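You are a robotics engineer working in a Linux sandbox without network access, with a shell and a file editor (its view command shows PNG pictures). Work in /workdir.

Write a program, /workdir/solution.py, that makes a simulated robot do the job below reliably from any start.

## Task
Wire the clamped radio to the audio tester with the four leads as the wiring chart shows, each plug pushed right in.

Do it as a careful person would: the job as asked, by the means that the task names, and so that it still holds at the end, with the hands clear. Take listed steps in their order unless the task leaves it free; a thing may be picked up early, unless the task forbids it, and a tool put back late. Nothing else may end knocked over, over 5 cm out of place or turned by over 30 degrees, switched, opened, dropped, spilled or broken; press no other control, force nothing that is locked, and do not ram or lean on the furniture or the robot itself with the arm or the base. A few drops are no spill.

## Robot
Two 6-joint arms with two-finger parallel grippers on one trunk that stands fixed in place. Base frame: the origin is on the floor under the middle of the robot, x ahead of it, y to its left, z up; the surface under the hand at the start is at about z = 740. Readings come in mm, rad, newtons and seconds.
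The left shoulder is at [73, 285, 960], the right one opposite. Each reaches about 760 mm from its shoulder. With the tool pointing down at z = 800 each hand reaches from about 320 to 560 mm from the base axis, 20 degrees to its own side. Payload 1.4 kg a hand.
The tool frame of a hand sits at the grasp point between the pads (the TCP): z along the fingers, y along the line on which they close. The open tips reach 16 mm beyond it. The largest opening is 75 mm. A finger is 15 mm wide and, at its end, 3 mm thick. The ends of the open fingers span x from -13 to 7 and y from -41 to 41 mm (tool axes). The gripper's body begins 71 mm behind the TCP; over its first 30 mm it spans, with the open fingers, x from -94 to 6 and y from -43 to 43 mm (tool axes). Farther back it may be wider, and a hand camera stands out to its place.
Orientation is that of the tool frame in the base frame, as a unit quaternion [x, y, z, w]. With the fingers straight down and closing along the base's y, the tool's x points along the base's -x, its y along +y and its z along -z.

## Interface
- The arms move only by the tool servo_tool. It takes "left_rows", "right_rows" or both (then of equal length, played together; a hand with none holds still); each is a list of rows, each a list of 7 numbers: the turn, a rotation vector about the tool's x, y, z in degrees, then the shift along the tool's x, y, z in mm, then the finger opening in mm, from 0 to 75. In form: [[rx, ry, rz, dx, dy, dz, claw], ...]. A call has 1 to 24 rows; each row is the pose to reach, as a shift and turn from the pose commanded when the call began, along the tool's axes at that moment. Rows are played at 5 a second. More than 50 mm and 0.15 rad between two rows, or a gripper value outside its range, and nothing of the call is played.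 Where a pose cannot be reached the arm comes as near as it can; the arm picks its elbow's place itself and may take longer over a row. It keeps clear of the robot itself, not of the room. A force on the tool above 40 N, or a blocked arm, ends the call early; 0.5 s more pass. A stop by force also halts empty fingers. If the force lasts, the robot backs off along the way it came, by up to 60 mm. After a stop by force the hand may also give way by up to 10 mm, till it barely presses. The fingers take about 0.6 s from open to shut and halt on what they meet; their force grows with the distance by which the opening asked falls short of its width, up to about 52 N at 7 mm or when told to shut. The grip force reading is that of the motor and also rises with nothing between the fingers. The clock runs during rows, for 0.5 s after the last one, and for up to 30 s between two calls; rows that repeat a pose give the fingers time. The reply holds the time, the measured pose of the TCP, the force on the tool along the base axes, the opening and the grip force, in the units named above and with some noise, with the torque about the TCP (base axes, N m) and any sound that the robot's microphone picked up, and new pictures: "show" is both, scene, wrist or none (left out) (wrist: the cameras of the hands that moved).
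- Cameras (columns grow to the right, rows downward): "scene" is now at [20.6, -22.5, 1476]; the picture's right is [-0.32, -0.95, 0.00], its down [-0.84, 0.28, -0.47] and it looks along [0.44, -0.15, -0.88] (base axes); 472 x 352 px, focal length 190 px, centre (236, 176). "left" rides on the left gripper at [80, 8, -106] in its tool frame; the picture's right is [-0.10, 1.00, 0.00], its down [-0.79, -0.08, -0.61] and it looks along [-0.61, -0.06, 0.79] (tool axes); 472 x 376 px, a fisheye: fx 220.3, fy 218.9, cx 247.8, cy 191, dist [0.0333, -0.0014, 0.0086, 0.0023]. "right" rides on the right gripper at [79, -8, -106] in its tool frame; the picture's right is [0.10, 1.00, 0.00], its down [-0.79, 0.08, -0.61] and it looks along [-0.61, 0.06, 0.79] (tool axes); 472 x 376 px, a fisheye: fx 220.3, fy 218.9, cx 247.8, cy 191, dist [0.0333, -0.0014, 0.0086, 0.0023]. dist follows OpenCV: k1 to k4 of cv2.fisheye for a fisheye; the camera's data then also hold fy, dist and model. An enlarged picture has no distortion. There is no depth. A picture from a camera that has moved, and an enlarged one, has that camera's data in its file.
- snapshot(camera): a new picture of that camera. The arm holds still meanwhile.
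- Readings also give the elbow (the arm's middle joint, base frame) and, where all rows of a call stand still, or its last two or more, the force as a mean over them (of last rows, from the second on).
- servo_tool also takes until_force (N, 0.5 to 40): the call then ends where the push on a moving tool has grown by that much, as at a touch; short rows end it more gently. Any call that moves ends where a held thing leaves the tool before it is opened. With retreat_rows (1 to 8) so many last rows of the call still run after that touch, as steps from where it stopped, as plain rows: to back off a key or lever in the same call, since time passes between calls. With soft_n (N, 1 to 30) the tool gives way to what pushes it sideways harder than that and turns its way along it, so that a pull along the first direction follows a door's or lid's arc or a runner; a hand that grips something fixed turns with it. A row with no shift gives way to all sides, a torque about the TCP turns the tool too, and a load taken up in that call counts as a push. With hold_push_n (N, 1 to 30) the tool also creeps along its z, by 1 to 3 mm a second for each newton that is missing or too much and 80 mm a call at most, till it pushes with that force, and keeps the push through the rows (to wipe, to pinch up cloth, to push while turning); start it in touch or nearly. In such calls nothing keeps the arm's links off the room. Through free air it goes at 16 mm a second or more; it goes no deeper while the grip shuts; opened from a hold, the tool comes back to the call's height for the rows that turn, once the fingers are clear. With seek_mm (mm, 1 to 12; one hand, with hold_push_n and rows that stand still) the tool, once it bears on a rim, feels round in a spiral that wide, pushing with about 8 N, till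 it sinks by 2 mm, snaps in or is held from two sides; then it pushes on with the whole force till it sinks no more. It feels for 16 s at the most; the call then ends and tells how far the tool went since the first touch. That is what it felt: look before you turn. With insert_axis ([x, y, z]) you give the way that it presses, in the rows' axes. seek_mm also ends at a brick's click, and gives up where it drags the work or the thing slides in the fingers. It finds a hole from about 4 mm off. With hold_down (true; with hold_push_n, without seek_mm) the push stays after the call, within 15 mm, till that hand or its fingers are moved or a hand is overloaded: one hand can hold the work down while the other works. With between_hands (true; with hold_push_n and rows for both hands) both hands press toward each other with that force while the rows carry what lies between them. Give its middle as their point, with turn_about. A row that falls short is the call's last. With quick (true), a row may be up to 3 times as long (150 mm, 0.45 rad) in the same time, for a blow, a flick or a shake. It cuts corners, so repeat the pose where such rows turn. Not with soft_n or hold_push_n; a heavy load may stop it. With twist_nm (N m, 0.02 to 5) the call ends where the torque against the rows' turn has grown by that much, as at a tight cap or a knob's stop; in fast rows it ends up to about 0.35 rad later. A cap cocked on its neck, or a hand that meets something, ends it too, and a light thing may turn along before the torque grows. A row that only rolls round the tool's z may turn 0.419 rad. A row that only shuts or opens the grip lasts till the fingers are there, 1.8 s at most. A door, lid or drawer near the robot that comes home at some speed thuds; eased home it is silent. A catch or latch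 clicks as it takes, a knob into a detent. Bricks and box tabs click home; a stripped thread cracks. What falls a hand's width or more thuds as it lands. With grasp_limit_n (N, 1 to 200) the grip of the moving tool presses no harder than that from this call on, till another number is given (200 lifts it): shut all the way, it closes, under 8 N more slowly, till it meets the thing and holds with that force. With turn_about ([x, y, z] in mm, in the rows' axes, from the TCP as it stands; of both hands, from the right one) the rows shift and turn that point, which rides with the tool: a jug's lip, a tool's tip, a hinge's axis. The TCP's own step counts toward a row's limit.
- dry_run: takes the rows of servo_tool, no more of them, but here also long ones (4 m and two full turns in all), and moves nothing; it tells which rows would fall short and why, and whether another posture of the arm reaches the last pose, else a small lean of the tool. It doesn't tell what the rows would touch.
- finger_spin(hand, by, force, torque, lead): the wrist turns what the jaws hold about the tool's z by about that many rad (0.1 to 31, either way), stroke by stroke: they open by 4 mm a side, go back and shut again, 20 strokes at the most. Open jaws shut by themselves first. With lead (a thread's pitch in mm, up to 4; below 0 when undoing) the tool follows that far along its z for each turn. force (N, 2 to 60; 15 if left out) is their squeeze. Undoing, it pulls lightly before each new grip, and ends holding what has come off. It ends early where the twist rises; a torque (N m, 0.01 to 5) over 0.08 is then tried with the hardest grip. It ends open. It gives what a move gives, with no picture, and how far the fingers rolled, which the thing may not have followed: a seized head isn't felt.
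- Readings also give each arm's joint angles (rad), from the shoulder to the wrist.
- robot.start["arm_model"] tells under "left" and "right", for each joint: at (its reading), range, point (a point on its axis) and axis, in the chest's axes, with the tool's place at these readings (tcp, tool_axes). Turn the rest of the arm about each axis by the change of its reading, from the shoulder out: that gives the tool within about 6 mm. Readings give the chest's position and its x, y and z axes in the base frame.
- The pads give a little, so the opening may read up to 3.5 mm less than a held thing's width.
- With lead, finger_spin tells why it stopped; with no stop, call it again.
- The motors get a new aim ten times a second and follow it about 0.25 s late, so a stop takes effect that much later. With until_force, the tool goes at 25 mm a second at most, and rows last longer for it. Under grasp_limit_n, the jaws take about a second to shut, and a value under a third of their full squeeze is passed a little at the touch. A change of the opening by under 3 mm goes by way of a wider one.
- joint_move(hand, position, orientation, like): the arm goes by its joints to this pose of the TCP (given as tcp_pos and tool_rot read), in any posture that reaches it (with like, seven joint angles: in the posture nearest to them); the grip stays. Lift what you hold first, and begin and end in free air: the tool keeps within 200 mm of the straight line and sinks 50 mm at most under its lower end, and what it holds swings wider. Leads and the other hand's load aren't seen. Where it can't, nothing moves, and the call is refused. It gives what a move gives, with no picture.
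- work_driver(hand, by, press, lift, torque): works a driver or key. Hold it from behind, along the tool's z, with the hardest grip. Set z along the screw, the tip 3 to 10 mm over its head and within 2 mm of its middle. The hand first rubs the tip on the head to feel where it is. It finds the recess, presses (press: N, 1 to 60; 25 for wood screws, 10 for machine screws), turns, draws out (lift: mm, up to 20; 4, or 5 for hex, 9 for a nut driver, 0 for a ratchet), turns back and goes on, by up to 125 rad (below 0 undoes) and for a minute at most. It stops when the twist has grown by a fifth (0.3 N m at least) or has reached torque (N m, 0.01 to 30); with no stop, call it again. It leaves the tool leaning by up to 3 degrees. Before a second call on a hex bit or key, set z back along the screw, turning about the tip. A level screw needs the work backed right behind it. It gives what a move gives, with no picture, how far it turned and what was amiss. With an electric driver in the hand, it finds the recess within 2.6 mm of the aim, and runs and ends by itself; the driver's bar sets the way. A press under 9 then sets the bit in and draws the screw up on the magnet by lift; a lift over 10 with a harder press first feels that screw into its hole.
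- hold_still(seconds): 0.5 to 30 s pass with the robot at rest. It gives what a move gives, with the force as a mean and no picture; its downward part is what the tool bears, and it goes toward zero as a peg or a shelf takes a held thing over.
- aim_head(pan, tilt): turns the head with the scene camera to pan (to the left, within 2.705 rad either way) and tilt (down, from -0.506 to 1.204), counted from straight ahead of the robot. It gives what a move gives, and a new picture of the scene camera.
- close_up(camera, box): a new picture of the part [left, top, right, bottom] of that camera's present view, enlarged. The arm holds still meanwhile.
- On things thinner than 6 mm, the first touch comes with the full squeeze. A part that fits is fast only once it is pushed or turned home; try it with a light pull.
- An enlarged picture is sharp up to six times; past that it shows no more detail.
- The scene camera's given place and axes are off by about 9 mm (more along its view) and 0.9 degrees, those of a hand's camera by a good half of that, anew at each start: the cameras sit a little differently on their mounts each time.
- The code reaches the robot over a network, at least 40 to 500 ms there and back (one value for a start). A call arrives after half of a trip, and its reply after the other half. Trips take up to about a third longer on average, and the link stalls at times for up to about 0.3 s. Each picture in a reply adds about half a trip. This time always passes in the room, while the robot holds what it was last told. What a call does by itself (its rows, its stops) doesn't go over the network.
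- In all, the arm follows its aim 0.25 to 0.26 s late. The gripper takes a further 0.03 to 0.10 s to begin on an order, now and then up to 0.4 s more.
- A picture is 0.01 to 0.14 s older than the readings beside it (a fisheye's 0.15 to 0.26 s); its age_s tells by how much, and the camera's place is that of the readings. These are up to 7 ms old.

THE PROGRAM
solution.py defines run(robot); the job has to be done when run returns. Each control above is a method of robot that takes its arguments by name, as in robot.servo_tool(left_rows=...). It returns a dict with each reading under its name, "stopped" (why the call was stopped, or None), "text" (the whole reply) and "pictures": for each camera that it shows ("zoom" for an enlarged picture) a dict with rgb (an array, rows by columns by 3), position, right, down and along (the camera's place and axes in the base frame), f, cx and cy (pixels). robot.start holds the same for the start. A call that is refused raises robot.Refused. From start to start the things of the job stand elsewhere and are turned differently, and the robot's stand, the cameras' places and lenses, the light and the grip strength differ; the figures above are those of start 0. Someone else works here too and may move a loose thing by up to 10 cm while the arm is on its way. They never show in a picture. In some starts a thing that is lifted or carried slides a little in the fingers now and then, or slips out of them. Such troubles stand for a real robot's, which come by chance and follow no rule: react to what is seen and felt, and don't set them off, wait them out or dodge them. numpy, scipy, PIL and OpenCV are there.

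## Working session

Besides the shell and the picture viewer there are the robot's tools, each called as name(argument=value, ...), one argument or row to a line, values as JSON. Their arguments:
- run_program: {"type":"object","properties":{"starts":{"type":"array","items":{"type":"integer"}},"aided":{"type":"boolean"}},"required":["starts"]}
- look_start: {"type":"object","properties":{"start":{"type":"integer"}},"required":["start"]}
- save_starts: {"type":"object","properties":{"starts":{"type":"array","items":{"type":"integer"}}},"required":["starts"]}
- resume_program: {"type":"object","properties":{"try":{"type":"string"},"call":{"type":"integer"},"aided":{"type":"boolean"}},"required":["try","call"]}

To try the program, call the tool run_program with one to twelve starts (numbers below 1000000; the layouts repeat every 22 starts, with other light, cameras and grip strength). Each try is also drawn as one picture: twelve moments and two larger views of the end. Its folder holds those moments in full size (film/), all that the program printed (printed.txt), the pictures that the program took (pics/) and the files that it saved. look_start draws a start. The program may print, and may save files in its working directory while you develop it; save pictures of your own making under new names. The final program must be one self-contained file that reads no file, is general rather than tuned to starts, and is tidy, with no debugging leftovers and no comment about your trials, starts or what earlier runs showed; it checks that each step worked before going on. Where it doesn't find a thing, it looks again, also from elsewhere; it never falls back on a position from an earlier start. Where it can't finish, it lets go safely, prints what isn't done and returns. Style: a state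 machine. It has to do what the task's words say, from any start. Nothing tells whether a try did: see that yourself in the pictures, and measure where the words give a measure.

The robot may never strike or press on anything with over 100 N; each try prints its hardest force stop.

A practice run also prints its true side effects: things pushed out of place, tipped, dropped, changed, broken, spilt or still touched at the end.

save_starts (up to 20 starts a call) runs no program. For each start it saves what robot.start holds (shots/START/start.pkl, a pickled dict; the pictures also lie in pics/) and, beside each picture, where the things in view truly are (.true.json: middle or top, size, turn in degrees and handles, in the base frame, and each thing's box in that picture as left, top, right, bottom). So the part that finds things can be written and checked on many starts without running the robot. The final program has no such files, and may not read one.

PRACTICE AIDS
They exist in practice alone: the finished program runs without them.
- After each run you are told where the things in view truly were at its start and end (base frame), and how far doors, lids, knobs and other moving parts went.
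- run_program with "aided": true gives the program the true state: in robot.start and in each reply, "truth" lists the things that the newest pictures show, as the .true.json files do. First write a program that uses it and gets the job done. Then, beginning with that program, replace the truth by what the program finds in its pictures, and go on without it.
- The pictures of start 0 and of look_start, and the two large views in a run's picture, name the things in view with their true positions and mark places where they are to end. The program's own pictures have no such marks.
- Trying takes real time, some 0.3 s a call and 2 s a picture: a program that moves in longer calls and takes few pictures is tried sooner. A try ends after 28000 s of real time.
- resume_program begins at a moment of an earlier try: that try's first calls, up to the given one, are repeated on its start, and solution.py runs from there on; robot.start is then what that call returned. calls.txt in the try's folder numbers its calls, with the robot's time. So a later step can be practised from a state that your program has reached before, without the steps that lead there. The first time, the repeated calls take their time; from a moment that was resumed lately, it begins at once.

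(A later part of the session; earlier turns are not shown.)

```bash
cd /workdir; cat dev/parts/70_machine.py
```

```text
# ---------------------------------------------------------------- the state machine

class State(Enum):
    SURVEY = auto()
    LEARN = auto()
    READ_CHART = auto()
    CHOOSE = auto()
    INSPECT = auto()
    TUG = auto()
    APPROACH = auto()
    GRASP = auto()
    RELAY = auto()
    CARRY = auto()
    LINE_UP = auto()
    ENTER = auto()
    PUSH = auto()
    BACK_OFF = auto()
    RELEASE = auto()
    RECOVER = auto()
    FINISH = auto()
    DONE = auto()


class Wiring:
    """Each state is the method of its name, which gives the next state."""
    HEAD_POSES = ((-0.2, 1.0), (-0.4, 0.9), (0.1, 0.9), (-0.2, 0.75))
    ROUNDS = 40
    SEARCH = ((0, 0.3), (0, 2), (0, -1.5), (1.7, 0.3), (-1.7, 0.3), (0, 3.4), (0, -3))          # aims around a hole: left, up

    def __init__(self, robot):
        self.robot = robot
        self.arms = [Arm(robot, side) for side in ("right", "left")]
        self.work = self.scene = self.planner = self.job = self.end = self.plug = self.grip = self.seen = self.miss = None
        self.scene_offset = np.zeros(3)
        self.rounds = self.entries = self.searches = self.snaps = 0

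    def run(self):
        state = State.SURVEY
        while state is not State.DONE:
            try:
                state = getattr(self, state.name.lower())()
            except (Interrupted, self.robot.Refused) as trouble:
                print(f"{state.name}: {trouble}")
                self.rounds += 1
                state = State.DONE if state is State.FINISH else State.FINISH if self.rounds > self.ROUNDS else State.RECOVER

    # ---- helpers

    def scene_zoom(self, points):
        box = self.scene.frame(np.asarray(points) - self.scene_offset)
        return View(self.robot.close_up(camera="scene", box=box)["pictures"]["zoom"], self.scene_offset)

    def park(self, arm):
        if apart(arm.tool, arm.forward(arm.rest)[0])[0] > 30:
            if arm.tool[2, 3] < TRAVEL_Z - 15:
                arm.go(*self.climb(arm))
            arm.swing(arm.rest)

    def climb(self, arm):
        """Aims that lift the hand to the travelling height, nearer to its shoulder where it must."""
        inward = unit((arm.pivots[0] - arm.aim[:3, 3]) * [1, 1, 0])
        tops = [shifted(arm.aim, inward * step + [0, 0, TRAVEL_Z - arm.aim[2, 3]]) for step in (0, 20, 40, 70)]
        return [next((T for T in tops if arm.solve(T) is not None), tops[-1])]

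    def arrive(self, arm, T, opening):
        """Brings the empty hand to T from above."""
        if arm.tool[2, 3] < TRAVEL_Z - 15:
            arm.go(*self.climb(arm))
        inward = unit((arm.pivots[0] - T[:3, 3]) * [1, 1, 0])
        tops = (arm.solve(shifted(T, inward * step + [0, 0, max(0, TRAVEL_Z - T[2, 3])])) for step in (0, 20, 40, 70))
        top = next((joints for joints in tops if joints is not None), None)
        if top is None:
            raise Interrupted("out of reach")
        arm.swing(top, opening)
        arm.go(T)

    def lay_down(self, arm, spot):
        """Lowers the held plug onto the mat at `spot` and lets go of it."""
        tool = spot @ inv(self.grip)
        arm.travel(shifted(tool, [0, 0, max(35, arm.aim[2, 3] - tool[2, 3])]))
        arm.go(shifted(tool, [0, 0, 18]))
        arm.play(straight(arm.aim, shifted(arm.aim, [0, 0, -36]), 4), until_force=3)
        arm.grip(OPEN + 6)
        self.grip = None

    def sight(self, reach=8):
        """Looks at the held plug and the panel. `miss` is where its tip is: depth in the socket, left, up."""
        arm, colour, name = self.job.arm, self.job.colour, self.job.unit
        panel, plug = self.work.panels[name], arm.tool @ self.grip
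        half, foot, top = FACE[name]
        y = SOCKETS[self.work.sockets[name][colour], 1]
        window = corners([0], np.clip([y - 112, y + 112], -half - 6, half + 6), [-32, top + 8])
        body = cuboid(plug, -PLUG_HALF, PLUG_HALF)
        view = arm.look(np.vstack([place(self.seen, window), cuboid(plug, -PLUG_HALF - 6, PLUG_HALF + 6)]))
        pin = cuboid(plug, (15, -4, -4), (15 + PIN_LENGTH[colour], 4, 4))
        seen = panel.track(view, view.cover(*arm.fingers(), body, pin, margin=3), self.seen, reach)
        if seen is None:
            return None
        self.seen = seen
        tip = place(inv(seen @ self.work.in_socket(colour, name)) @ plug, [PLUG_HALF[0] + PIN_LENGTH[colour], 0, 0])
        self.miss = tip - [PLUG_HALF[0], 0, 0]
        return view

    def tool_at(self, depth, aside=(0, 0)):
        """Where the tool must be, by the last sight, for the pin's tip to be at this depth in line with the socket."""
        socket = self.work.in_socket(self.job.colour, self.job.unit, PIN_LENGTH[self.job.colour] - depth)
        return self.seen @ socket @ pose([0, *aside]) @ inv(self.grip)

    def pushing(self, tool, force):
        return self.job.arm.pressing(tool, (tool @ self.grip)[:3, 3], force * self.seen[:3, 0])

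    def measure_grip(self):
        """Finds the plug in the fingers and checks that it can be pushed home as it is held."""
        arm, guess = self.job.arm, self.job.arm.tool @ self.grip
        view = arm.look(cuboid(guess, -PLUG_HALF - 10, PLUG_HALF + [PIN_LENGTH[self.job.colour], 10, 10]))
        plug = PlugFinder(view, self.job.colour).in_hand(arm.tool @ self.grip)
        if plug is None:
            raise Interrupted("the plug is not seen in the fingers")
        self.grip = inv(arm.tool) @ plug
        fingers = place(inv(self.grip), arm.points(arm.gap))
        if fingers[fingers[:, 2] < 27, 0].max() > PLUG_HALF[0] - 1:
            raise Interrupted("the plug sits too far back in the fingers")

    # ---- states

    def survey(self):
        """Folds the arms away and finds the bench and both rows of sockets."""
        self.scene_offset = np.zeros(3)
        for arm in self.arms:
            arm.opening = OPEN
            self.park(arm)
        for pan, tilt in self.HEAD_POSES:
            self.scene = View(self.robot.aim_head(pan=pan, tilt=tilt)["pictures"]["scene"])
            bench = find_bench(self.scene)
            if bench is None:
                continue
            panels = []
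            for guess in find_units(self.scene_zoom(bench.part(0, 520, 0, 1)), bench):
                view = self.scene_zoom(cuboid(guess, (-30, -135, -45), (20, 135, 35)))
                holes = find_holes(view, guess)
                if holes is not None:
                    row = view.on_level(holes, SOCKET_Z)
                    panels.append(level_pose(row.mean(0), np.arctan2(*(row[0] - row[3])[1::-1]) - np.pi / 2))
            if len(panels) == 2:
                self.work = Workplace(bench, {name: Panel(name, T) for name, T in zip(UNITS, panels)})
                return State.LEARN
        print("The radio and the tester were not found.")
        return State.FINISH

    def calibrate(self, arm):
        """Finds where the hand's camera truly sits, from the fingertips against the mat."""
        for x, y in product((150, 110), (40, 110, -30)):
            if arm.camera_offset is None:
                spot = [self.work.face_x - x, np.sign(arm.pivots[0, 1]) * (y + 60), TRAVEL_Z - 20]
                spot[1] = np.clip(spot[1], self.work.bench.right + 150, self.work.bench.left - 150)
                self.arrive(arm, pose(spot, leaning(0.0)), 55)
                view = arm.look(place(arm.tool, corners([7], [-45, 45], [-15, 35])))
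                arm.camera_offset = camera_offset(view, arm.tool, arm.gap)
        if arm.camera_offset is None:
            raise Interrupted("the fingertips are not seen")

    def learn(self):
        """Looks at both panels from close by, and shifts the head's map to where the hand finds them."""
        arm, shifts = self.arms[0], []
        self.calibrate(arm)
        for panel in self.work.panels.values():
            rough = panel.pose
            for back, up in ((70, 72), (80, 90), (100, 95), (60, 105)):
                tool = panel.pose @ pose([-back, 0, up], leaning(0.7))
                arm.travel(tool, 75)
                view = arm.look(cuboid(panel.pose, (0, -120, -62), (0, 120, 36)))
                seen = panel.learn(view, view.cover(*arm.fingers(), margin=2))
                if seen is not None:
                    away = panel.pose[:3, :3] @ seen[:3, :3].T @ (seen[:3, 3] - arm.tool[:3, 3])
                    panel.pose = pose([*(arm.tool[:3, 3] + away)[:2], SOCKET_Z], panel.pose[:3, :3])
                    shifts.append(panel.pose[:3, 3] - rough[:3, 3])
                    break
            else:
                print(f"The {panel.name}'s sockets were not made out.")
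                return State.FINISH
        self.scene_offset = np.mean(shifts, 0)
        self.work.bench = self.work.bench.moved(self.scene_offset)
        for turned in np.arange(-0.5, -1.5, -0.1):
            joints = np.r_[turned, arm.FOLDED[1:]]
            if place(arm.forward(joints)[0], arm.points(OPEN))[:, 1].min() > self.work.bench.right:
                arm.rest = joints
        arm.opening = OPEN
        self.park(arm)
        return State.READ_CHART

    def read_chart(self):
        """Matches the words on the chart to the labels over the sockets."""
        behind = self.work.panels["radio"].pose
        for low, high in (((200, -480, 20), (340, 200, 300)), ((150, -600, 0), (400, 300, 350)),
                          ((220, -380, 40), (320, 100, 260))):
            view = self.scene_zoom(cuboid(behind, low, high))
            frame = chart_frame(view)
            if frame is None:
                continue
            to_pixels, drop = frame
            rim = to_pixels(corners([-0.85, 1.85], [min(0, drop) - 0.4, max(0, drop) + 0.4], [0])[:, :2])
            words = read_chart(self.scene_zoom(view.origin + 800 * view.ray(rim)))
            sockets = words and {name: match_sockets(words, panel) for name, panel in self.work.panels.items()}
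            if sockets and all(sockets.values()):
                self.work.sockets = sockets
                return State.CHOOSE
        print("The wiring chart could not be read.")
        return State.FINISH

    def observe(self):
        bench = self.work.bench
        views = [self.scene_zoom(bench.part(*part)) for part in ((0, 300, 0, 0.52), (0, 300, 0.48, 1))]
        if any(("black", name) not in self.work.seated for name in UNITS) or self.work.failures:
            views.append(self.scene_zoom(bench.part(230, 560, 0, 0.52)))
        hands = [place(arm.tool, arm.points(arm.gap)) for arm in self.arms]
        return Layout(views, bench, [cuboid(*solid) for solid in self.work.solids()] + hands)

    def choose(self):
        """Looks over the bench with the hands out of the way, and picks the next step."""
        self.end = None
        for arm in self.arms:
            self.park(arm)
        self.rounds += 1
        if self.rounds > self.ROUNDS:
            return State.FINISH
        if len(self.work.seated) == len(ENDS) or any(arm.heard["pop"] for arm in self.arms):
            return State.INSPECT
        self.planner = Planner(self.work, self.observe(), self.arms)
        self.job = self.planner.choose()
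        if self.job is None:
            if not self.work.phantoms and not +self.work.fumbles:
                print("No way was found to the plugs that are left.")
                return State.FINISH
            self.work.phantoms, self.work.fumbles = [], Counter()
            return State.CHOOSE
        self.end, self.miss = (self.job.colour, self.job.unit), None
        self.calibrate(self.job.arm)
        return State.TUG if isinstance(self.job, Tug) else State.APPROACH

    def presence(self, colour, name):
        """How well the head sees a plug of this colour in its socket, from 0 to 1."""
        T = self.work.socket(colour, name)
        view = self.scene_zoom(cuboid(T, (-110, -70, -10), (40, 70, 10)))
        fill = colour_maps(view.image, view.mat, 0.7)[colour].astype(np.float32)
        body = corners(np.arange(-12, 13, 4), [-4, 0, 4], [4])
        shifts = corners(np.arange(-12, 13, 2), np.arange(-12, 13, 2), [0])
        return pick(fill, view.project(place(T, body + shifts[:, None]))).mean(1).max()

    def inspect(self):
        """At the end, and when a plug was heard coming out: looks which plugs are still in their sockets."""
        for arm in self.arms:
            arm.heard["pop"] = 0
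        self.work.seated = {end for end in self.work.seated if self.presence(*end) > 0.5}
        return State.FINISH if len(self.work.seated) == len(ENDS) else State.CHOOSE

    def find_cable(self, pinch):
        """The pinching pose, moved onto the cable as the hand's camera sees it."""
        points = place(pinch, [0, 0, 14]) + corners(np.arange(-40, 41.0), np.arange(-40, 41.0), [0])
        view = self.job.arm.look(points)
        fill = colour_maps(view.image, view.mat)[self.job.colour] * (view.cover(*self.job.arm.fingers(), margin=6) == 0)
        points = points[pick(fill.astype(np.float32), view.project(points)) > 0.5]
        if len(points) < 60:
            raise Interrupted("the cable is not seen")
        cable = cable_pose(points, pinch[:3, 3])
        spin = wrap(2 * (heading(cable) - heading(pinch))) / 2
        return pose([*cable[:2, 3], pinch[2, 3]], turn([0, 0, spin]) @ pinch[:3, :3])

    def tug(self):
        """Pinches a cable gently and draws its plug to a better place."""
        arm = self.job.arm
        self.arrive(arm, shifted(self.job.pinch, [0, 0, HOVER]), PINCH_OPEN)
        pinch = self.find_cable(self.job.pinch)
        arm.go(shifted(pinch, [0, 0, 20]), opening=OPEN)
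        arm.play(straight(arm.aim, shifted(pinch, [0, 0, -24]), 4), until_force=4)
        arm.play([shifted(arm.aim, [0, 0, -4])] * 2, 10)
        arm.grip(PINCHED)
        if not PINCHED + 0.2 < arm.gap < 9:
            raise Interrupted("no cable is between the fingers")
        raised = shifted(arm.tool, [0, 0, 14])
        arm.go(raised, shifted(raised, self.job.pull), shifted(raised, self.job.pull - [0, 0, 8]), stride=15)
        arm.go(arm.aim, shifted(arm.aim, [0, 0, 15]), opening=OPEN, stride=5)
        self.work.fumbles[self.end] = 0
        return State.CHOOSE

    def find_plug(self, guess, radius):
        arm, reach = self.job.arm, [radius + 24, radius + 16, 8]
        finder = PlugFinder(arm.look(cuboid(guess, np.negative(reach), reach)), self.job.colour)
        plug = finder.on_bench(guess, radius)
        return plug if plug is not None and (radius < 20 or finder.has_cable(plug)) else None

    def approach(self):
        """Finds the plug with the hand's camera, and plans anew if it does not lie as the head saw it."""
        job = self.job
        self.arrive(job.arm, shifted(job.plug @ job.hold.pose, [0, 0, HOVER]), OPEN)
        self.plug = self.find_plug(job.plug, 44)
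        if self.plug is None:
            self.work.phantoms.append((job.colour, job.plug[:3, 3]))
            return State.CHOOSE
        self.work.fumbles[self.end] += 1
        lying = level_pose([*self.plug[:2, 3], PLUG_Z], heading(self.plug))
        if (np.array(apart(lying, job.plug)) > (15, 0.25)).any():
            self.job = self.planner.job(*self.end, lying, [job.arm])
        return State.CHOOSE if self.job is None else State.GRASP

    def grasp(self):
        """Lowers the fingers around the plug, each step corrected by a picture, and shuts them."""
        arm, hold, plug = self.job.arm, self.job.hold.pose, self.plug
        for step in range(7):
            off = place(inv(plug), arm.tool[:3, 3]) - hold[:3, 3] + [0.5, 0, 1]
            if (np.abs(off) < np.array([3, 4.5, 3]) + (step > 3) * 2).all():
                break
            height = 0 if (np.abs(off) < [9, 5, 30]).all() else 19
            yaw = heading(plug if off[2] > 10 else arm.tool @ inv(hold))
            arm.go(arm.leading(shifted(level_pose(plug[:3, 3], yaw) @ hold, [0, 0, height])), stride=12)
            found = self.find_plug(plug, 12)
            plug = plug if found is None else found
        else:
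            raise Interrupted("the fingers do not get down to the plug")
        held = inv(arm.tool) @ plug
        along, across = unit(held[:3, 0] * [1, 0, 1]), [0, np.sign(held[1, 1]), 0]
        arm.grip(0, grasp_limit_n=10)
        arm.go(shifted(arm.aim, [0, 0, 10]), stride=4, grasp_limit_n=200)
        if abs(arm.gap - 14.1) > 1.2:
            raise Interrupted("the fingers did not shut on the plug alone")
        self.grip = pose(held[:3, 3] * [1, 0, 1], np.column_stack([along, across, np.cross(along, across)]))
        self.lift(arm, plug)
        return State.CARRY if self.job.spot is None else State.RELAY

    def lift(self, arm, plug):
        """Draws the plug back from under cables that its pin would hook, and raises it clear of the units."""
        back = shifted(arm.aim, -(8 + PIN_LENGTH[self.job.colour]) * plug[:3, 0])
        if self.work.clearance(arm, back) < 2 or not arm.reaches(back, shifted(back, [0, 0, 70])):
            back = arm.aim
        away = min(0.0, self.work.face_x - 75 - (back @ self.grip)[0, 3]) * (plug[0, 3] < self.work.face_x)
        arm.go(back, shifted(back, [0.3 * away, 0, 25]), shifted(back, [away, 0, CARRY_Z - PLUG_Z - 10]), stride=20)

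    def relay(self):
        self.lay_down(self.job.arm, self.job.spot)
        self.work.fumbles[self.end] = 0
        return State.CHOOSE

    def carry(self):
        """Brings the plug before its socket, and finds both."""
        arm, colour, name = self.job.arm, self.job.colour, self.job.unit
        before = self.work.socket(colour, name, PIN_LENGTH[colour] + 32) @ inv(self.grip)
        arm.travel(shifted(before, [-12, 0, CARRY_Z - SOCKET_Z]))
        arm.go(before)
        self.measure_grip()
        self.work.fumbles[self.end] = 0
        self.seen, self.entries, self.searches, self.snaps = self.work.panels[name].pose, 0, 0, arm.heard["snap"]
        for lift in (0, 14, -22):
            if lift:
                arm.go(shifted(arm.aim, [0, 0, lift]))
            if self.sight(24):
                return State.LINE_UP
        raise Interrupted("the panel is not recognised")

    def line_up(self):
        """Nears the socket in steps, each corrected by a picture, till the tip is just before the hole."""
        arm, aside = self.job.arm, self.SEARCH[self.searches]
        for _ in range(6):
            gap, off = -self.miss[0], norm(self.miss[1:] - aside)
            if 2 < gap < 10 and off < 2:
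                break
            arm.go(arm.leading(self.tool_at(-15 if gap > 22 else -6, aside)), stride=5)
            if not self.sight() and not self.sight(24):
                raise Interrupted("the panel was lost from view")
        return State.ENTER

    def enter(self):
        """Sets the pin into the hole with a light push."""
        arm, aside = self.job.arm, self.SEARCH[self.searches]
        aim = arm.leading(self.tool_at(4, aside))
        arm.play(through(arm.aim, aim, stride=3) + through(aim, self.pushing(aim, 3.5), stride=10))
        self.sight()
        landed = self.miss[0] > -4 and min(norm(self.miss[1:]), norm(self.miss[1:] - aside)) < 2.8
        return State.PUSH if landed or arm.heard["snap"] > self.snaps else State.BACK_OFF

    def push(self):
        """Pushes the plug home in one swell of force, harder and with a wiggle each time, till it snaps in."""
        arm, length = self.job.arm, PIN_LENGTH[self.job.colour]
        for force, wiggle in ((19, 0.0), (24, 0.06), (27, 0.1)):
            if arm.heard["snap"] > self.snaps:
                break
            home = self.tool_at(length)
            rocked = [home @ self.grip @ pose(rotation=turn([0, way * wiggle, 0])) @ inv(self.grip) for way in (1, 0, -1)]
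            swell = [self.pushing(home, share * force) for share in (0.25, 0.5, 0.75)]
            peak = [self.pushing(T, force) for T in rocked for _ in range(2 if wiggle else 1)]
            try:
                arm.play(through(arm.aim, *swell, peak[0], stride=30) + through(*peak, swell[1], home, stride=48))
            except Interrupted as stop:
                if "blocked" not in str(stop):
                    raise
            if self.sight() and arm.heard["snap"] == self.snaps and (self.miss[0] < 3 or norm(self.miss[1:]) > 3.5):
                break
        if arm.heard["snap"] > self.snaps:
            self.work.seated.add(self.end)
            return State.RELEASE
        self.searches += 1
        return State.BACK_OFF

    def withdraw(self):
        """Draws the pin straight out of the socket, or away from the panel."""
        arm = self.job.arm
        back = -(max(self.miss[0], 0) + 18) * self.seen[:3, 0]
        arm.go(arm.tool, shifted(arm.tool, back), stride=12)

    def back_off(self):
        self.withdraw()
        self.entries += 1
        if self.entries > 8 or self.searches == len(self.SEARCH):
            raise Interrupted("the plug does not go in")
        self.measure_grip()
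        if not self.sight() and not self.sight(24):
            raise Interrupted("the panel was lost from view")
        return State.LINE_UP

    def release(self):
        arm = self.job.arm
        arm.play(straight(arm.aim, arm.tool))
        self.grip = None
        arm.grip(OPEN)
        arm.go(arm.aim @ pose([0, 0, -35]), stride=12)
        return State.CHOOSE

    def recover(self):
        """Lays down what is still held, and counts the failure against its end."""
        if self.work is None or not self.work.sockets:
            self.rounds += 8
            return State.SURVEY
        if self.end is None:
            return State.CHOOSE
        arm = self.job.arm
        self.work.failures[self.end] += 1
        try:
            if self.grip is not None and arm.gap > 10:
                if self.miss is not None and self.miss[0] > -8:
                    self.withdraw()
                plug = arm.tool @ self.grip
                x = min(plug[0, 3], self.work.face_x - 90) if plug[0, 3] < self.work.face_x else plug[0, 3]
                self.lay_down(arm, level_pose([x, plug[1, 3], PLUG_Z], heading(plug)))
        finally:
            self.grip = None
        arm.grip(OPEN, grasp_limit_n=200)
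        return State.CHOOSE

    def finish(self):
        """Takes the hands away and tells what is not done."""
        for colour, name in ENDS:
            if self.work is None or (colour, name) not in self.work.seated:
                print(f"Not done: the {colour} lead is not in the {name}.")
        for arm in self.arms:
            if arm.opening < OPEN:
                arm.grip(OPEN)
            self.park(arm)
        return State.DONE


def run(robot):
    Wiring(robot).run()
```

```bash
cd /workdir; cat dev/parts/45_panel.py; cat dev/hook.py; cat dev/gt.py; cat dev/t_gt.py; cat dev/brief.sh; cat dev/show.py; cat dev/t_plan2.py
```

```text
# ---------------------------------------------------------------- panels, seen from a hand

class Panel:
    """The front of a unit. Its labels and holes are learnt from one picture and tracked in later ones."""
    CELL, PATCH = 0.4, 12
    HALF_WIDTH, LOW, HIGH = 86.0, -8.0, 20.0
    SPREAD = np.array([30, 30, 30, 0.06, 0.06, 0.06])

    def __init__(self, name, T):
        self.name, self.pose = name, T
        self.marks = None
        self.patches = []
        half, foot, top = FACE[name]
        ys, zs = np.linspace(4 - half, half - 4, 40), np.linspace(foot + 4, top - 4, 10)
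        edges = ((corners([0], ys, [top]), [0, 0, 1]), (corners([0], ys, [foot]), [0, 0, -1]),
                 (corners([0], [half], zs), [0, 1, 0]), (corners([0], [-half], zs), [0, -1, 0]))
        self.rim = np.vstack([points for points, _ in edges])
        self.outward = np.vstack([np.tile(way, (len(points), 1)) for points, way in edges]).astype(float)

    def _ink(self, view, T, margin=0.0):
        grid = face_grid(T, self.CELL, self.HALF_WIDTH + margin, self.LOW - margin, self.HIGH + margin)
        return ink(view.colours(grid), int(11 / self.CELL)), grid

    def _point(self, row, column):
        return [0.0, self.HALF_WIDTH - column * self.CELL, self.HIGH - row * self.CELL]

    def learn(self, view, hidden):
        """Fits the pose to the four holes and the rim and keeps the face's marks; gives the pose as seen, or None."""
        pixels = find_holes(view, self.pose)
        if pixels is None:
            return None
        holes = point_misfit(view, SOCKETS, pixels)
        T = settle(self.pose, [(holes, 20)], self.pose, [200, 200, 200, 0.002, 0.002, 0.002])
        T = settle(T, [(holes, 0.2)], self.pose, self.SPREAD)
        for reach in (4, 2, 1):
            rim, _ = outline_misfit(view, T, self.rim, self.outward, reach, hidden)
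            T = settle(T, [(holes, 0.1), (rim, 0.3 + 0.2 * reach)], self.pose, self.SPREAD)
        self.marks, grid = self._ink(view, T)
        self.quality = np.abs(holes(T)).max(), (np.abs(rim(T)) < 0.6).mean()
        if self.quality[0] > 0.8 or pick(hidden, view.project(grid)).any() or not view.sees(grid).all():
            return None
        spots = [(y, LABEL_Z) for y in np.arange(-80, 81, 3.0)] + [(y, 0) for y in SOCKETS[:, 1]]
        boxes = [(round((self.HIGH - z) / self.CELL), round((self.HALF_WIDTH - y) / self.CELL)) for y, z in spots]
        self.patches = [box for box in boxes if (self._patch(self.marks, *box) > 0.25).mean() > 0.1]
        return T

    def _patch(self, marks, row, column, margin=0):
        return marks[row - self.PATCH:row + self.PATCH + 2 * margin + 1, column - self.PATCH:column + self.PATCH + 2 * margin + 1]

    def _likeness(self, view, T, hidden, reach):
        """For each patch, how well its visible part matches at each shift up to `reach`."""
        cells = round(reach / self.CELL)
        marks, grid = self._ink(view, T, cells * self.CELL)
        clear = ((pick(hidden, view.project(grid)) == 0) & view.sees(grid)).astype(np.float32)
        return [correlation(self._patch(marks, *box, cells), self._patch(clear, *box, cells), self._patch(self.marks, *box))
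                for box in self.patches], cells

    def track(self, view, hidden, guess, reach):
        """The pose as seen in this picture, looked for within `reach` of a guess, or None."""
        maps, cells = self._likeness(view, guess, hidden, reach)
        votes = sum(cv2.dilate(np.maximum(match - 0.6, 0) ** 2, disc(reach / 4)) for match in maps)
        row, column = np.unravel_index(cv2.GaussianBlur(votes, (0, 0), 2).argmax(), votes.shape)
        T = guess @ pose([0, (cells - column) * self.CELL, (cells - row) * self.CELL])
        spread = np.repeat([0.5, 0.002], 3) * reach
        for near in (min(6, reach / 2), 2.8, 1.6):
            maps, cells = self._likeness(view, T, hidden, near)
            points, seen = [], []
            for (row, column), match in zip(self.patches, maps):
                down, right = np.unravel_index(match.argmax(), match.shape)
                around = match[max(down - 1, 0):down + 2, max(right - 1, 0):right + 2]
                if match.max() > 0.75 and around.shape == (3, 3) and around.all():
                    points.append(self._point(row, column))
                    seen.append(self._point(row + down - cells + peak(around[:, 1]), column + right - cells + peak(around[1])))
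            if len(points) < 4:
                return None
            marks = point_misfit(view, np.array(points), view.project(place(T, seen)))
            T = settle(T, [(marks, 0.15 * near)], guess, spread)
            rim, _ = outline_misfit(view, T, self.rim, self.outward, 0.6 * near, hidden)
            T = settle(T, [(marks, 0.15 * near), (rim, 0.3 * near)], guess, spread)
        agree = (norm(marks(T).reshape(-1, 2), axis=1) < 0.6).sum()
        edge = (np.abs(rim(T)) < 0.6).sum()
        self.quality = agree, len(points), edge, len(rim(T))
        self.used = np.array(points)
        return T if agree >= max(4, 0.6 * len(points)) and agree + edge / 3 >= 11 else None

    def labels(self):
        """The four labels' pictures, from left to right."""
        rows = np.s_[:round((self.HIGH - LABEL_Z + 5) / self.CELL)]
        middles = np.round((self.HALF_WIDTH - SOCKETS[:, 1]) / self.CELL).astype(int)
        return [self.marks[rows, middle - 51:middle + 52] for middle in middles]

    def bores(self):
        """The four holes' radii, from left to right."""
        row = round(self.HIGH / self.CELL)
        holes = [self.marks[row - 14:row + 15, middle - 14:middle + 15]
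                 for middle in np.round((self.HALF_WIDTH - SOCKETS[:, 1]) / self.CELL).astype(int)]
        return np.array([np.sqrt((hole > 0.5 * hole.max()).sum() / np.pi) * self.CELL for hole in holes])


def correlation(picture, clear, patch):
    """How well a patch matches the clear part of a picture at each shift; 0 where too little of it is clear."""
    def sums(a, b):
        return cv2.matchTemplate(a, b, cv2.TM_CCORR)

    ones, shown = np.ones_like(patch), picture * clear
    count = np.maximum(sums(clear, ones), 1)
    mine, its = sums(shown, ones), sums(clear, patch)
    scatter = (sums(shown ** 2, ones) - mine ** 2 / count) * (sums(clear, patch ** 2) - its ** 2 / count)
    enough = (count > 0.6 * patch.size) & (its > 0.6 * patch.sum())
    return enough * (sums(shown, patch) - mine * its / count) / np.sqrt(np.maximum(scatter, 1e-2))


def peak(values):
    """Where the parabola through three values peaks, counted from the middle one."""
    return float(np.clip(0.5 * (values[0] - values[2]) / min(values[0] - 2 * values[1] + values[2], -1e-6), -1, 1))
# ================= development hooks =================
import os, pickle, time, traceback, sys
np.set_printoptions(precision=1, suppress=True, linewidth=220)
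DBG = {'n': 0, 't': 0.0, 'truth': None, 'state': '', 'W': None, 'reply': None, 'pic': None}
os.makedirs('dbg', exist_ok=True)
LOG = open('log.txt', 'w', buffering=1)
def log(*a): print(f"{DBG['t']:6.1f}", *a, file=LOG)
def _six(T): return np.r_[T[:3, 3], np.degrees(turn_of(T[:3, :3]))]
def _dots(im, px, col, r=0.9):
    for u in np.asarray(px).reshape(-1, 2):
        if np.abs(u).max() < 5000: cv2.circle(im, tuple(int(x) for x in np.round(u * 16)), int(r * 16), col, -1, cv2.LINE_AA, 4)
def _save(tag, im, text='', **data):
    DBG['n'] += 1; name = f"dbg/{DBG['n']:03d}_{tag}"
    im = im.copy(); cv2.putText(im, f"{DBG['n']} {tag} {text}", (3, 13), 0, 0.42, (0, 255, 255), 1, cv2.LINE_AA)
    cv2.imwrite(name + '.jpg', im[:, :, ::-1], [cv2.IMWRITE_JPEG_QUALITY, 88])
    if data: pickle.dump(data, open(name + '.pkl', 'wb'))
    return DBG['n']
def _vd(v): return {k: x for k, x in v.__dict__.items() if k != 'image'}
def _wrap(cls, name, after):
    f = getattr(cls, name)
    def g(self, *a, **k):
        r = f(self, *a, **k)
        try: after(self, r, *a, **k)
        except Exception: log('HOOK', traceback.format_exc())
        return r
    setattr(cls, name, g)
def _true(colour, p):
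    ts = [t for t in DBG['truth'] or [] if t['name'] == colour + ' plug']
    if not ts: return ''
    t = min(ts, key=lambda t: norm(np.array(t['centre']) - p)); return "true %d %d %d yaw %d tilt %d" % (*t['centre'], (t['yaw'] + 270) % 360 - 180, t['tilt'])
def _plug(tag):
    def after(self, T, guess, *a):
        im = self.view.rgb.copy(); job = DBG['W'].job; X = T if T is not None else getattr(self, 'last', T)
        if X is not None:
            _dots(im, self.view.project(place(X, plug_outline(X, self.view.origin)[0][::2])), (255, 0, 255) if T is not None else (255, 0, 0))
            _dots(im, self.view.project(place(X, [[15 + PIN_LENGTH[job.colour], 0, 0]])), (0, 255, 255), 2)
        n = _save(tag, im, f'{self.quality[0]:.2f} {self.quality[1]:.2f}', view=_vd(self.view), guess=guess, T=T, tool=job.arm.tool, colour=job.colour, gap=job.arm.gap, args=a)
        if X is not None:
            rel = _six(inv(job.arm.tool @ inv(job.hold.pose)) @ X)
            log(f'  [{n}] {tag} {"" if T is not None else "NONE"} q {self.quality[0]:.2f} {self.quality[1]:.2f} at {X[:3, 3]} {np.degrees(heading(X)):.0f} rel {rel}', np.round(getattr(self, 'both', []), 2).tolist() or '', _true(job.colour, X[:3, 3]))
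    return after
_wrap(PlugFinder, 'fit', lambda self, r, *a: setattr(self, 'last', r[0]))
_wrap(PlugFinder, 'on_bench', _plug('bench')); _wrap(PlugFinder, 'in_hand', _plug('hand'))
def _learn(self, T, view, hidden):
    im = view.rgb.copy(); im[hidden > 0] //= 2
    if T is not None: _dots(im, view.project(place(T, np.r_[self.rim, SOCKETS])), (255, 0, 255))
    n = _save('learn', im, view=_vd(view), hidden=hidden, pose=self.pose, name=self.name, T=T)
    log(f'  [{n}] learn', self.name, np.round(getattr(self, 'quality', 0), 2).tolist(), None if T is None else _six(T), 'guess', _six(self.pose))
_wrap(Panel, 'learn', _learn)
MOVES = []
_glide = Arm.glide
def glide(self, poses, *a, **k):
    rec = dict(state=DBG['state'], side=self.side, n=DBG['n'], t=DBG['t'], q0=self.joints, unsure=self.unsure, dist=apart(self.aim, poses[-1])[0])
    _glide(self, poses, *a, **k)
    rec.update(q=self.joints, lag=self.turns(self.tool, poses[-1]), model=self.lag, err=self.tool[:3, 3] - poses[-1][:3, 3]); MOVES.append(rec); pickle.dump(MOVES, open('dbg/moves.pkl', 'wb'))
Arm.glide = glide
_look = Arm.look
def look(self, points):
    DBG['view'] = _look(self, points); return DBG['view']
Arm.look = look
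_find_cable = Wiring.find_cable
def find_cable(self, pinch):
    r = None
    try:
        r = _find_cable(self, pinch); return r
    finally:
        v = DBG['view']; im = v.rgb.copy(); _dots(im, v.project(place(pinch, [[0, 0, 14]])), (255, 0, 0), 2)
        if r is not None: _dots(im, v.project(place(r, [[x, 0, 14] for x in (-8, 0, 8)])), (255, 0, 255), 2)
        n = _save('cable', im, view=_vd(v), pinch=pinch, tool=self.job.arm.tool); log(f'  [{n}] cable', None if r is None else _six(inv(pinch) @ r))
Wiring.find_cable = find_cable
_wrap(Wiring, 'presence', lambda self, r, c, n: log('  presence', c, n, round(float(r), 2)))
_wrap(Wiring, 'lift', lambda self, r, arm, plug: log('  gap', arm.gap))
_wrap(Planner, 'job', lambda self, r, c, n, p, arms: len(arms) == 1 and log('  replanned', r and (np.degrees([r.hold.lean, r.hold.roll]), r.spot is not None)))
_wrap(Arm, 'grip', lambda self, r, o, **k: o < 5 and log('  shut', self.gap, DBG['reply'][self.side + '_grasp_force']))
_wrap(Panel, 'track', lambda self, T, view, hidden, guess, reach: DBG.update(track=(self, T, view, hidden, guess, reach)))
def _sight(self, ok, *a):
    P, T, view, hidden, guess, reach = DBG['track']; im = view.rgb.copy(); arm = self.job.arm; X = arm.tool @ self.grip
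    cv2.drawContours(im, cv2.findContours(hidden, cv2.RETR_LIST, cv2.CHAIN_APPROX_NONE)[0], -1, (0, 120, 255), 1)
    if T is not None: _dots(im, view.project(place(T, P.rim)), (255, 0, 255)); _dots(im, view.project(place(T, SOCKETS)), (255, 128, 0), 1.6)
    _dots(im, view.project(place(X, plug_outline(X, view.origin)[0][::2])), (0, 255, 0))
    _dots(im, view.project(place(X, [[15 + PIN_LENGTH[self.job.colour], 0, 0]])), (0, 255, 255), 1.6)
    n = _save('sight', im, f"{DBG['state']} {self.miss if T is not None else 'NONE'}", view=_vd(view), hidden=hidden, guess=guess, reach=reach, name=P.name, T=T, tool=arm.tool, grip=self.grip, colour=self.job.colour, gap=arm.gap)
    if T is None: log(f'  [{n}] sight NONE', np.round(getattr(P, 'quality', 0), 2).tolist())
    else: log(f'  [{n}] miss', self.miss, 'tilt', _six(inv(T) @ X)[3:], 'q', *[int(x) for x in P.quality], _true(self.job.colour, X[:3, 3]))
_wrap(Wiring, 'sight', _sight)
def _choose(self, job):
    L = self.layout; b = L.bench; im = L.rgb.copy(); im[~L.seen] = im[~L.seen] * 0.6
    for c in COLOURS:
        for sc, T in self.loose[c]:
            a, e = b.cells(place(T, [[0, 0, 0], [30, 0, 0]])).astype(int); cv2.arrowedLine(im, tuple(map(int, a)), tuple(map(int, e)), (255, 0, 255), 1)
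            cv2.putText(im, f'{sc:.2f}', (int(a[0]) - 10, int(a[1]) - 9), 0, 0.33, (0, 0, 255), 1)
    pt = lambda T: tuple(int(x) for x in b.cells(T[:3, 3])); text = 'None'
    if isinstance(job, Job):
        cv2.circle(im, pt(job.plug), 16, (0, 255, 255), 1); h = job.hold
        if job.spot is not None: cv2.circle(im, pt(job.spot), 8, (0, 0, 255), 1)
        text = f'{job.colour} {job.arm.side} -> {job.unit}{"" if job.spot is None else " RELAY"} cost {job.cost:.1f} lean {np.degrees(h.lean):.0f} roll {np.degrees(h.roll):.0f}{" back" * h.backward}' + ('' if job.spot is None else f' spot {job.spot[:2, 3]} {np.degrees(heading(job.spot)):.0f}')
        extra = f'at {job.plug[:2, 3]} {np.degrees(heading(job.plug)):.0f} ' + _true(job.colour, job.plug[:3, 3])
    elif job:
        cv2.arrowedLine(im, pt(job.pinch), pt(shifted(job.pinch, job.pull)), (0, 255, 255), 1); text = f'tug {job.colour} {job.arm.side}'; extra = f'{job.pinch[:2, 3]} by {job.pull[:2]}'
    else: extra = ''
    n = _save('layout', im, text, layout=dict(rgb=L.rgb, seen=L.seen, bench=(b.front, b.back, b.right, b.left)), panels={k: p.pose for k, p in self.work.panels.items()}, seated=set(self.work.seated), sockets=self.work.sockets, failures=dict(self.work.failures))
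    log(f'[{n}] JOB', text, extra)
_wrap(Planner, 'choose', _choose)
_camera_offset = camera_offset
def camera_offset(view, tool, gap):
    r = _camera_offset(view, tool, gap); n = _save('tips', view.rgb, view=_vd(view), tool=tool, gap=gap); log(f'  [{n}] offset', r); return r
for _s in State:
    if _s is not State.DONE:
        def _mk(name, f):
            def g(self):
                DBG['state'] = name
                if name not in ('choose', 'line_up', 'carry', 'grasp', 'approach'): log(name.upper())
                try: return f(self)
                except Exception as e: log('!!', name, type(e).__name__, str(e)[:160]); raise
            return g
        setattr(Wiring, _s.name.lower(), _mk(_s.name.lower(), getattr(Wiring, _s.name.lower())))
class _Robot:
    def __init__(self, robot): self._r = robot; self.start = robot.start; self.Refused = robot.Refused; self.calls = self.pics = 0
    def __getattr__(self, name):
        def call(**k):
            r = getattr(self._r, name)(**k); self.calls += 1; self.pics += len(r.get('pictures') or ())
            DBG['t'] = r.get('t', DBG['t']); DBG['reply'] = r
            if r.get('truth') is not None and r.get('pictures'): DBG['truth'] = r['truth']
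            if r.get('heard'): log('  heard', r['heard'])
            if r.get('stopped'): log('  stopped', r['stopped'][8:75])
            x = [l for l in r.get('text', '').split('\n') if 'short' in l or 'reach' in l or 'clear' in l]
            if x: log('  note', x[0][:160])
            return r
        return call
def run(robot):
    R = _Robot(robot); W = DBG['W'] = Wiring(R); t0 = time.time(); c0 = time.process_time()
    try: W.run()
    except Exception: log(traceback.format_exc()); raise
    finally:
        if W.work: pickle.dump({k: p.__dict__ for k, p in W.work.panels.items()}, open('dbg/panels.pkl', 'wb'))
        log('END seated', len(W.work.seated) if W.work else None, 'rounds', W.rounds, 'calls', R.calls, 'pics', R.pics, f'real {time.time() - t0:.0f} cpu {time.process_time() - c0:.0f}')
import sys; sys.path.insert(0,'/workdir/dev')
from t_track import *
import re
def truth_pose(line,colour):
    m=re.search(r'true (\S+) (\S+) (\S+) yaw (\S+) tilt (\S+)',line)
    if not m: return None
    x,y,z,yaw,tilt=map(float,m.groups())
    T=pose([x+.5,y+(.5 if y>0 else -.5)*0,z],turn([0,0,np.radians(yaw)])@turn([0,-np.radians(tilt-90),0])); T[0,3]=x
    return T@pose([-(PIN_LENGTH[colour]-12)/2,0,0])
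def hand_set(pats):
    out=[]
    for run in sorted(sum((glob.glob('/workdir/runs/'+p+'*') for p in pats),[])):
        L=open(run+'/log.txt').read().split('\n'); lay=pickle.load(open(sorted(glob.glob(run+'/dbg/*layout.pkl'))[0],'rb')); socks=lay['sockets']
        cen={'radio':[],'tester':[]}; job=None; last=None
        for l in L:
            m=re.search(r'JOB (\w+) (\w+) -> (\w+)',l)
            if m: job=m.groups()
            if ' miss ' in l: last=l
            if l.endswith('RELEASE') and truth_pose(last,job[0]) is not None: cen[job[2]].append(truth_pose(last,job[0])[:3,3]+[15,0,0]-SOCKETS[socks[job[2]][job[0]]])
        P={k:pose([*np.median(v,0)[:2],785.7]) for k,v in cen.items() if v}
        first=None
        for i,l in enumerate(L):
            m=re.search(r'JOB (\w+) (\w+) -> (\w+)',l)
            if m: job=m.groups(); first=None
            m=re.search(r'\[(\d+)\] hand',l)
            if not m: continue
            n=int(m.group(1)); d=pickle.load(open(f'{run}/dbg/{n:03d}_hand.pkl','rb'))
            g=inv(d['tool'])@d['guess']; isfirst=first is None
            if isfirst: first=g; prev=None
            GT=None; f=f'{run}/dbg/{n+1:03d}_sight.pkl'
            if os.path.exists(f) and job[2] in P and truth_pose(l,job[0]) is not None:
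                s=pickle.load(open(f,'rb'))
                if s['T'] is not None: GT=s['T']@inv(P[job[2]])@truth_pose(l,job[0]); prev=inv(d['tool'])@GT
            out.append(dict(run=run.split('/')[-1],n=n,d=d,colour=job[0],side=job[1],first=isfirst,guess=d['tool']@first,GT=GT,job=job))
    return out
def err(T,GT,colour):
    tip=[15+PIN_LENGTH[colour],0,0]; D=inv(GT)@T
    return np.r_[place(D,tip)-tip,np.degrees(np.arcsin(D[2,0]))]
if __name__=='__main__':
    S=hand_set(sys.argv[1:]); pickle.dump(S,open('/workdir/tmp/hands.pkl','wb'))
    for c in COLOURS:
        for name,key in(('guess',lambda s:s['guess']),('fit',lambda s:s['d']['T'])):
            E=np.array([err(key(s),s['GT'],c) for s in S if s['colour']==c and s['GT'] is not None and s['first'] and key(s) is not None])
            print(c,name,len(E),'median',np.median(E,0).round(1),'mad',(1.48*np.median(np.abs(E-np.median(E,0)),0)).round(1),'max',np.abs(E).max(0).round(1))
import sys; sys.path.insert(0,'/workdir/dev')
from gt import *
from t_hand import crop
from sv import sheet
from multiprocessing import Pool
S=pickle.load(open('/workdir/tmp/hands.pkl','rb'))
S=[s for s in S if s['colour'] in sys.argv[1].split(',') and s['GT'] is not None]
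def one(s):
    v=mkview(s['d']['view']); F=PlugFinder(v,s['colour']); T=F.in_hand(s['guess']); return T,F.both
with Pool(4) as p: R=p.map(one,S)
bad=[]
for c in sys.argv[1].split(','):
    for name,key in(('guess',lambda s,r:s['guess']),('fit',lambda s,r:r[0])):
        E=np.array([err(key(s,r),s['GT'],c) for s,r in zip(S,R) if s['colour']==c and key(s,r) is not None])
        print(c,name,len(E),'median',np.median(E,0).round(1),'mad',(1.48*np.median(np.abs(E-np.median(E,0)),0)).round(1),'p90',np.percentile(np.abs(E),90,0).round(1),'max',np.abs(E).max(0).round(1))
ims=[]
for s,(T,both) in zip(S,R):
    e=None if T is None else err(T,s['GT'],s['colour'])
    if e is None or np.abs(e[1:3]).max()>float(sys.argv[2]):
        tag=f"{s['run'][1:3]}/{s['run'][9:]}:{s['n']}"
        if len(ims)<14: print(tag,s['colour'],s['first'],'fit',None if e is None else e.round(1),'guess',err(s['guess'],s['GT'],s['colour']).round(1),np.round(both,2))
        im=crop(mkview(s['d']['view']),T,s['colour'],1.3,170,[(s['GT'],(0,255,0))]); cv2.putText(im,tag,(3,15),0,.5,(0,255,255),1); ims.append(im)
print(len(ims),'off')
if ims: sheet(ims[:14],7,'a')
#!/bin/bash
# one line per job
for d in /workdir/runs/$1*; do echo "== $(basename $d)"; python3 - $d/log.txt <<'PY'
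import sys,re
out=''
for l in open(sys.argv[1]):
    t=l[:6].strip(); b=l[7:].strip()
    if 'JOB' in b: out+='\n'+t+' '+re.sub(r' cost [\d.-]+| true.*','',b).replace('JOB ','')+' |'
    elif ' bench ' in b: out+='b' if 'NONE' not in b else 'B'
    elif ' hand ' in b[:14]: out+=' h' if 'NONE' not in b else ' H'
    elif 'miss' in b: out+='.'
    elif 'sight NONE' in b: out+='?'
    elif b in('ENTER','PUSH','BACK_OFF','RELEASE','RELAY'): out+={'ENTER':'E','PUSH':'P','BACK_OFF':'<','RELEASE':' OK','RELAY':' laid'}[b]
    elif b.startswith('heard'): out+='*' if 'snap' in b else '('+b+')'
    elif b.startswith('!!'): out+=' !!'+b[3:70].replace('Interrupted ','')
    elif b.startswith('gap') and abs(float(b[4:])-14.1)>0.6: out+=' '+b
    elif b.startswith('shut') and abs(float(b.split()[1])-14.7)>1: out+=' '+b
    elif b.startswith('replanned'): out+=' '+b+' '
    elif b.startswith('presence'): out+=' '+b.split()[1][0]+b.split()[3]
    elif b.startswith('stopped') and 'as much as' not in b: out+=' [stop]'
    elif b.startswith('note'): out+=' [note]'
    elif b.startswith('END') or 'HOOK' in b or 'Error' in l or b.startswith('LOST'): out+='\n'+t+' '+b
print(out.strip())
PY
done
import sys,glob,cv2,numpy as np,os
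# usage: show.py run cols scale n n n-m ...
run=glob.glob('/workdir/runs/'+sys.argv[1]+'*')[0] if not os.path.isdir('/workdir/runs/'+sys.argv[1]) else '/workdir/runs/'+sys.argv[1]
cols=int(sys.argv[2]); k=float(sys.argv[3]); ns=[]
for a in sys.argv[4:]:
    if '-' in a: lo,hi=map(int,a.split('-')); ns+=range(lo,hi+1)
    else: ns.append(int(a))
ims=[cv2.imread(glob.glob(f'{run}/dbg/{n:03d}_*.jpg')[0]) for n in ns]
ims=[cv2.resize(i,None,fx=k,fy=k,interpolation=cv2.INTER_AREA if k<1 else cv2.INTER_CUBIC) for i in ims]
rows=[ims[i:i+cols] for i in range(0,len(ims),cols)]
W=max(sum(i.shape[1] for i in r) for r in rows); out=[]
for r in rows:
    h=max(i.shape[0] for i in r); o=np.zeros((h,W,3),np.uint8); x=0
    for i in r: o[:i.shape[0],x:x+i.shape[1]]=i; x+=i.shape[1]
    out.append(o)
out=np.vstack(out); cv2.imwrite('/workdir/tmp/a.png',out); print(out.shape)
import sys; sys.path.insert(0,'/workdir/dev')
from t_track import *
class FakeRobot:
    def __init__(s,n): s.start=pickle.load(open(f'/workdir/shots/{n%22}/start.pkl','rb'))
def load_plan(f):
    d=pickle.load(open(f,'rb')); n=int(f.split('start')[1].split('/')[0]); R=FakeRobot(n)
    arms=[Arm(R,s) for s in ('right','left')]; b=Bench(*d['layout']['bench'])
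    L=Layout.__new__(Layout); L.bench=b; L.rgb=d['layout']['rgb']; L.seen=d['layout']['seen']
    maps=colour_maps(L.rgb,np.array(MAT_RGB)); L.maps={c:(maps[c]*L.seen).astype(np.float32) for c in COLOURS}; L.bare=np.clip(maps["mat"]+maps["red"]+maps["yellow"],0,1).astype(np.float32)
    W=Workplace(b,{k:Panel(k,T) for k,T in d['panels'].items()}); W.sockets=d['sockets']; W.seated=d['seated']
    return Planner(W,L,arms)
def tell(j):
    if j is None: return 'None'
    s=f'{type(j).__name__} {j.cost:.1f} {j.colour} {j.unit} {j.arm.side} '
    if isinstance(j,Tug): return s+f'{j.pinch[:2,3].round()} by {j.pull[:2].round()}'
    s+=f'at {j.plug[:2,3].round()} {np.degrees(heading(j.plug)):.0f} lean {np.degrees(j.hold.lean):.0f} roll {np.degrees(j.hold.roll):.0f}'+' back'*j.hold.backward
    return s+('' if j.spot is None else f' spot {j.spot[:2,3].round()} {np.degrees(heading(j.spot)):.0f}')
if __name__=='__main__':
    run=glob.glob('/workdir/runs/'+sys.argv[1]+'*')[0]
    for n in sys.argv[2:]:
        P=load_plan(f'{run}/dbg/{int(n):03d}_layout.pkl'); t=time.time(); j=P.choose()
        print(n,tell(j),'face %.0f'%P.work.face_x,'%.1fs'%(time.time()-t))
```

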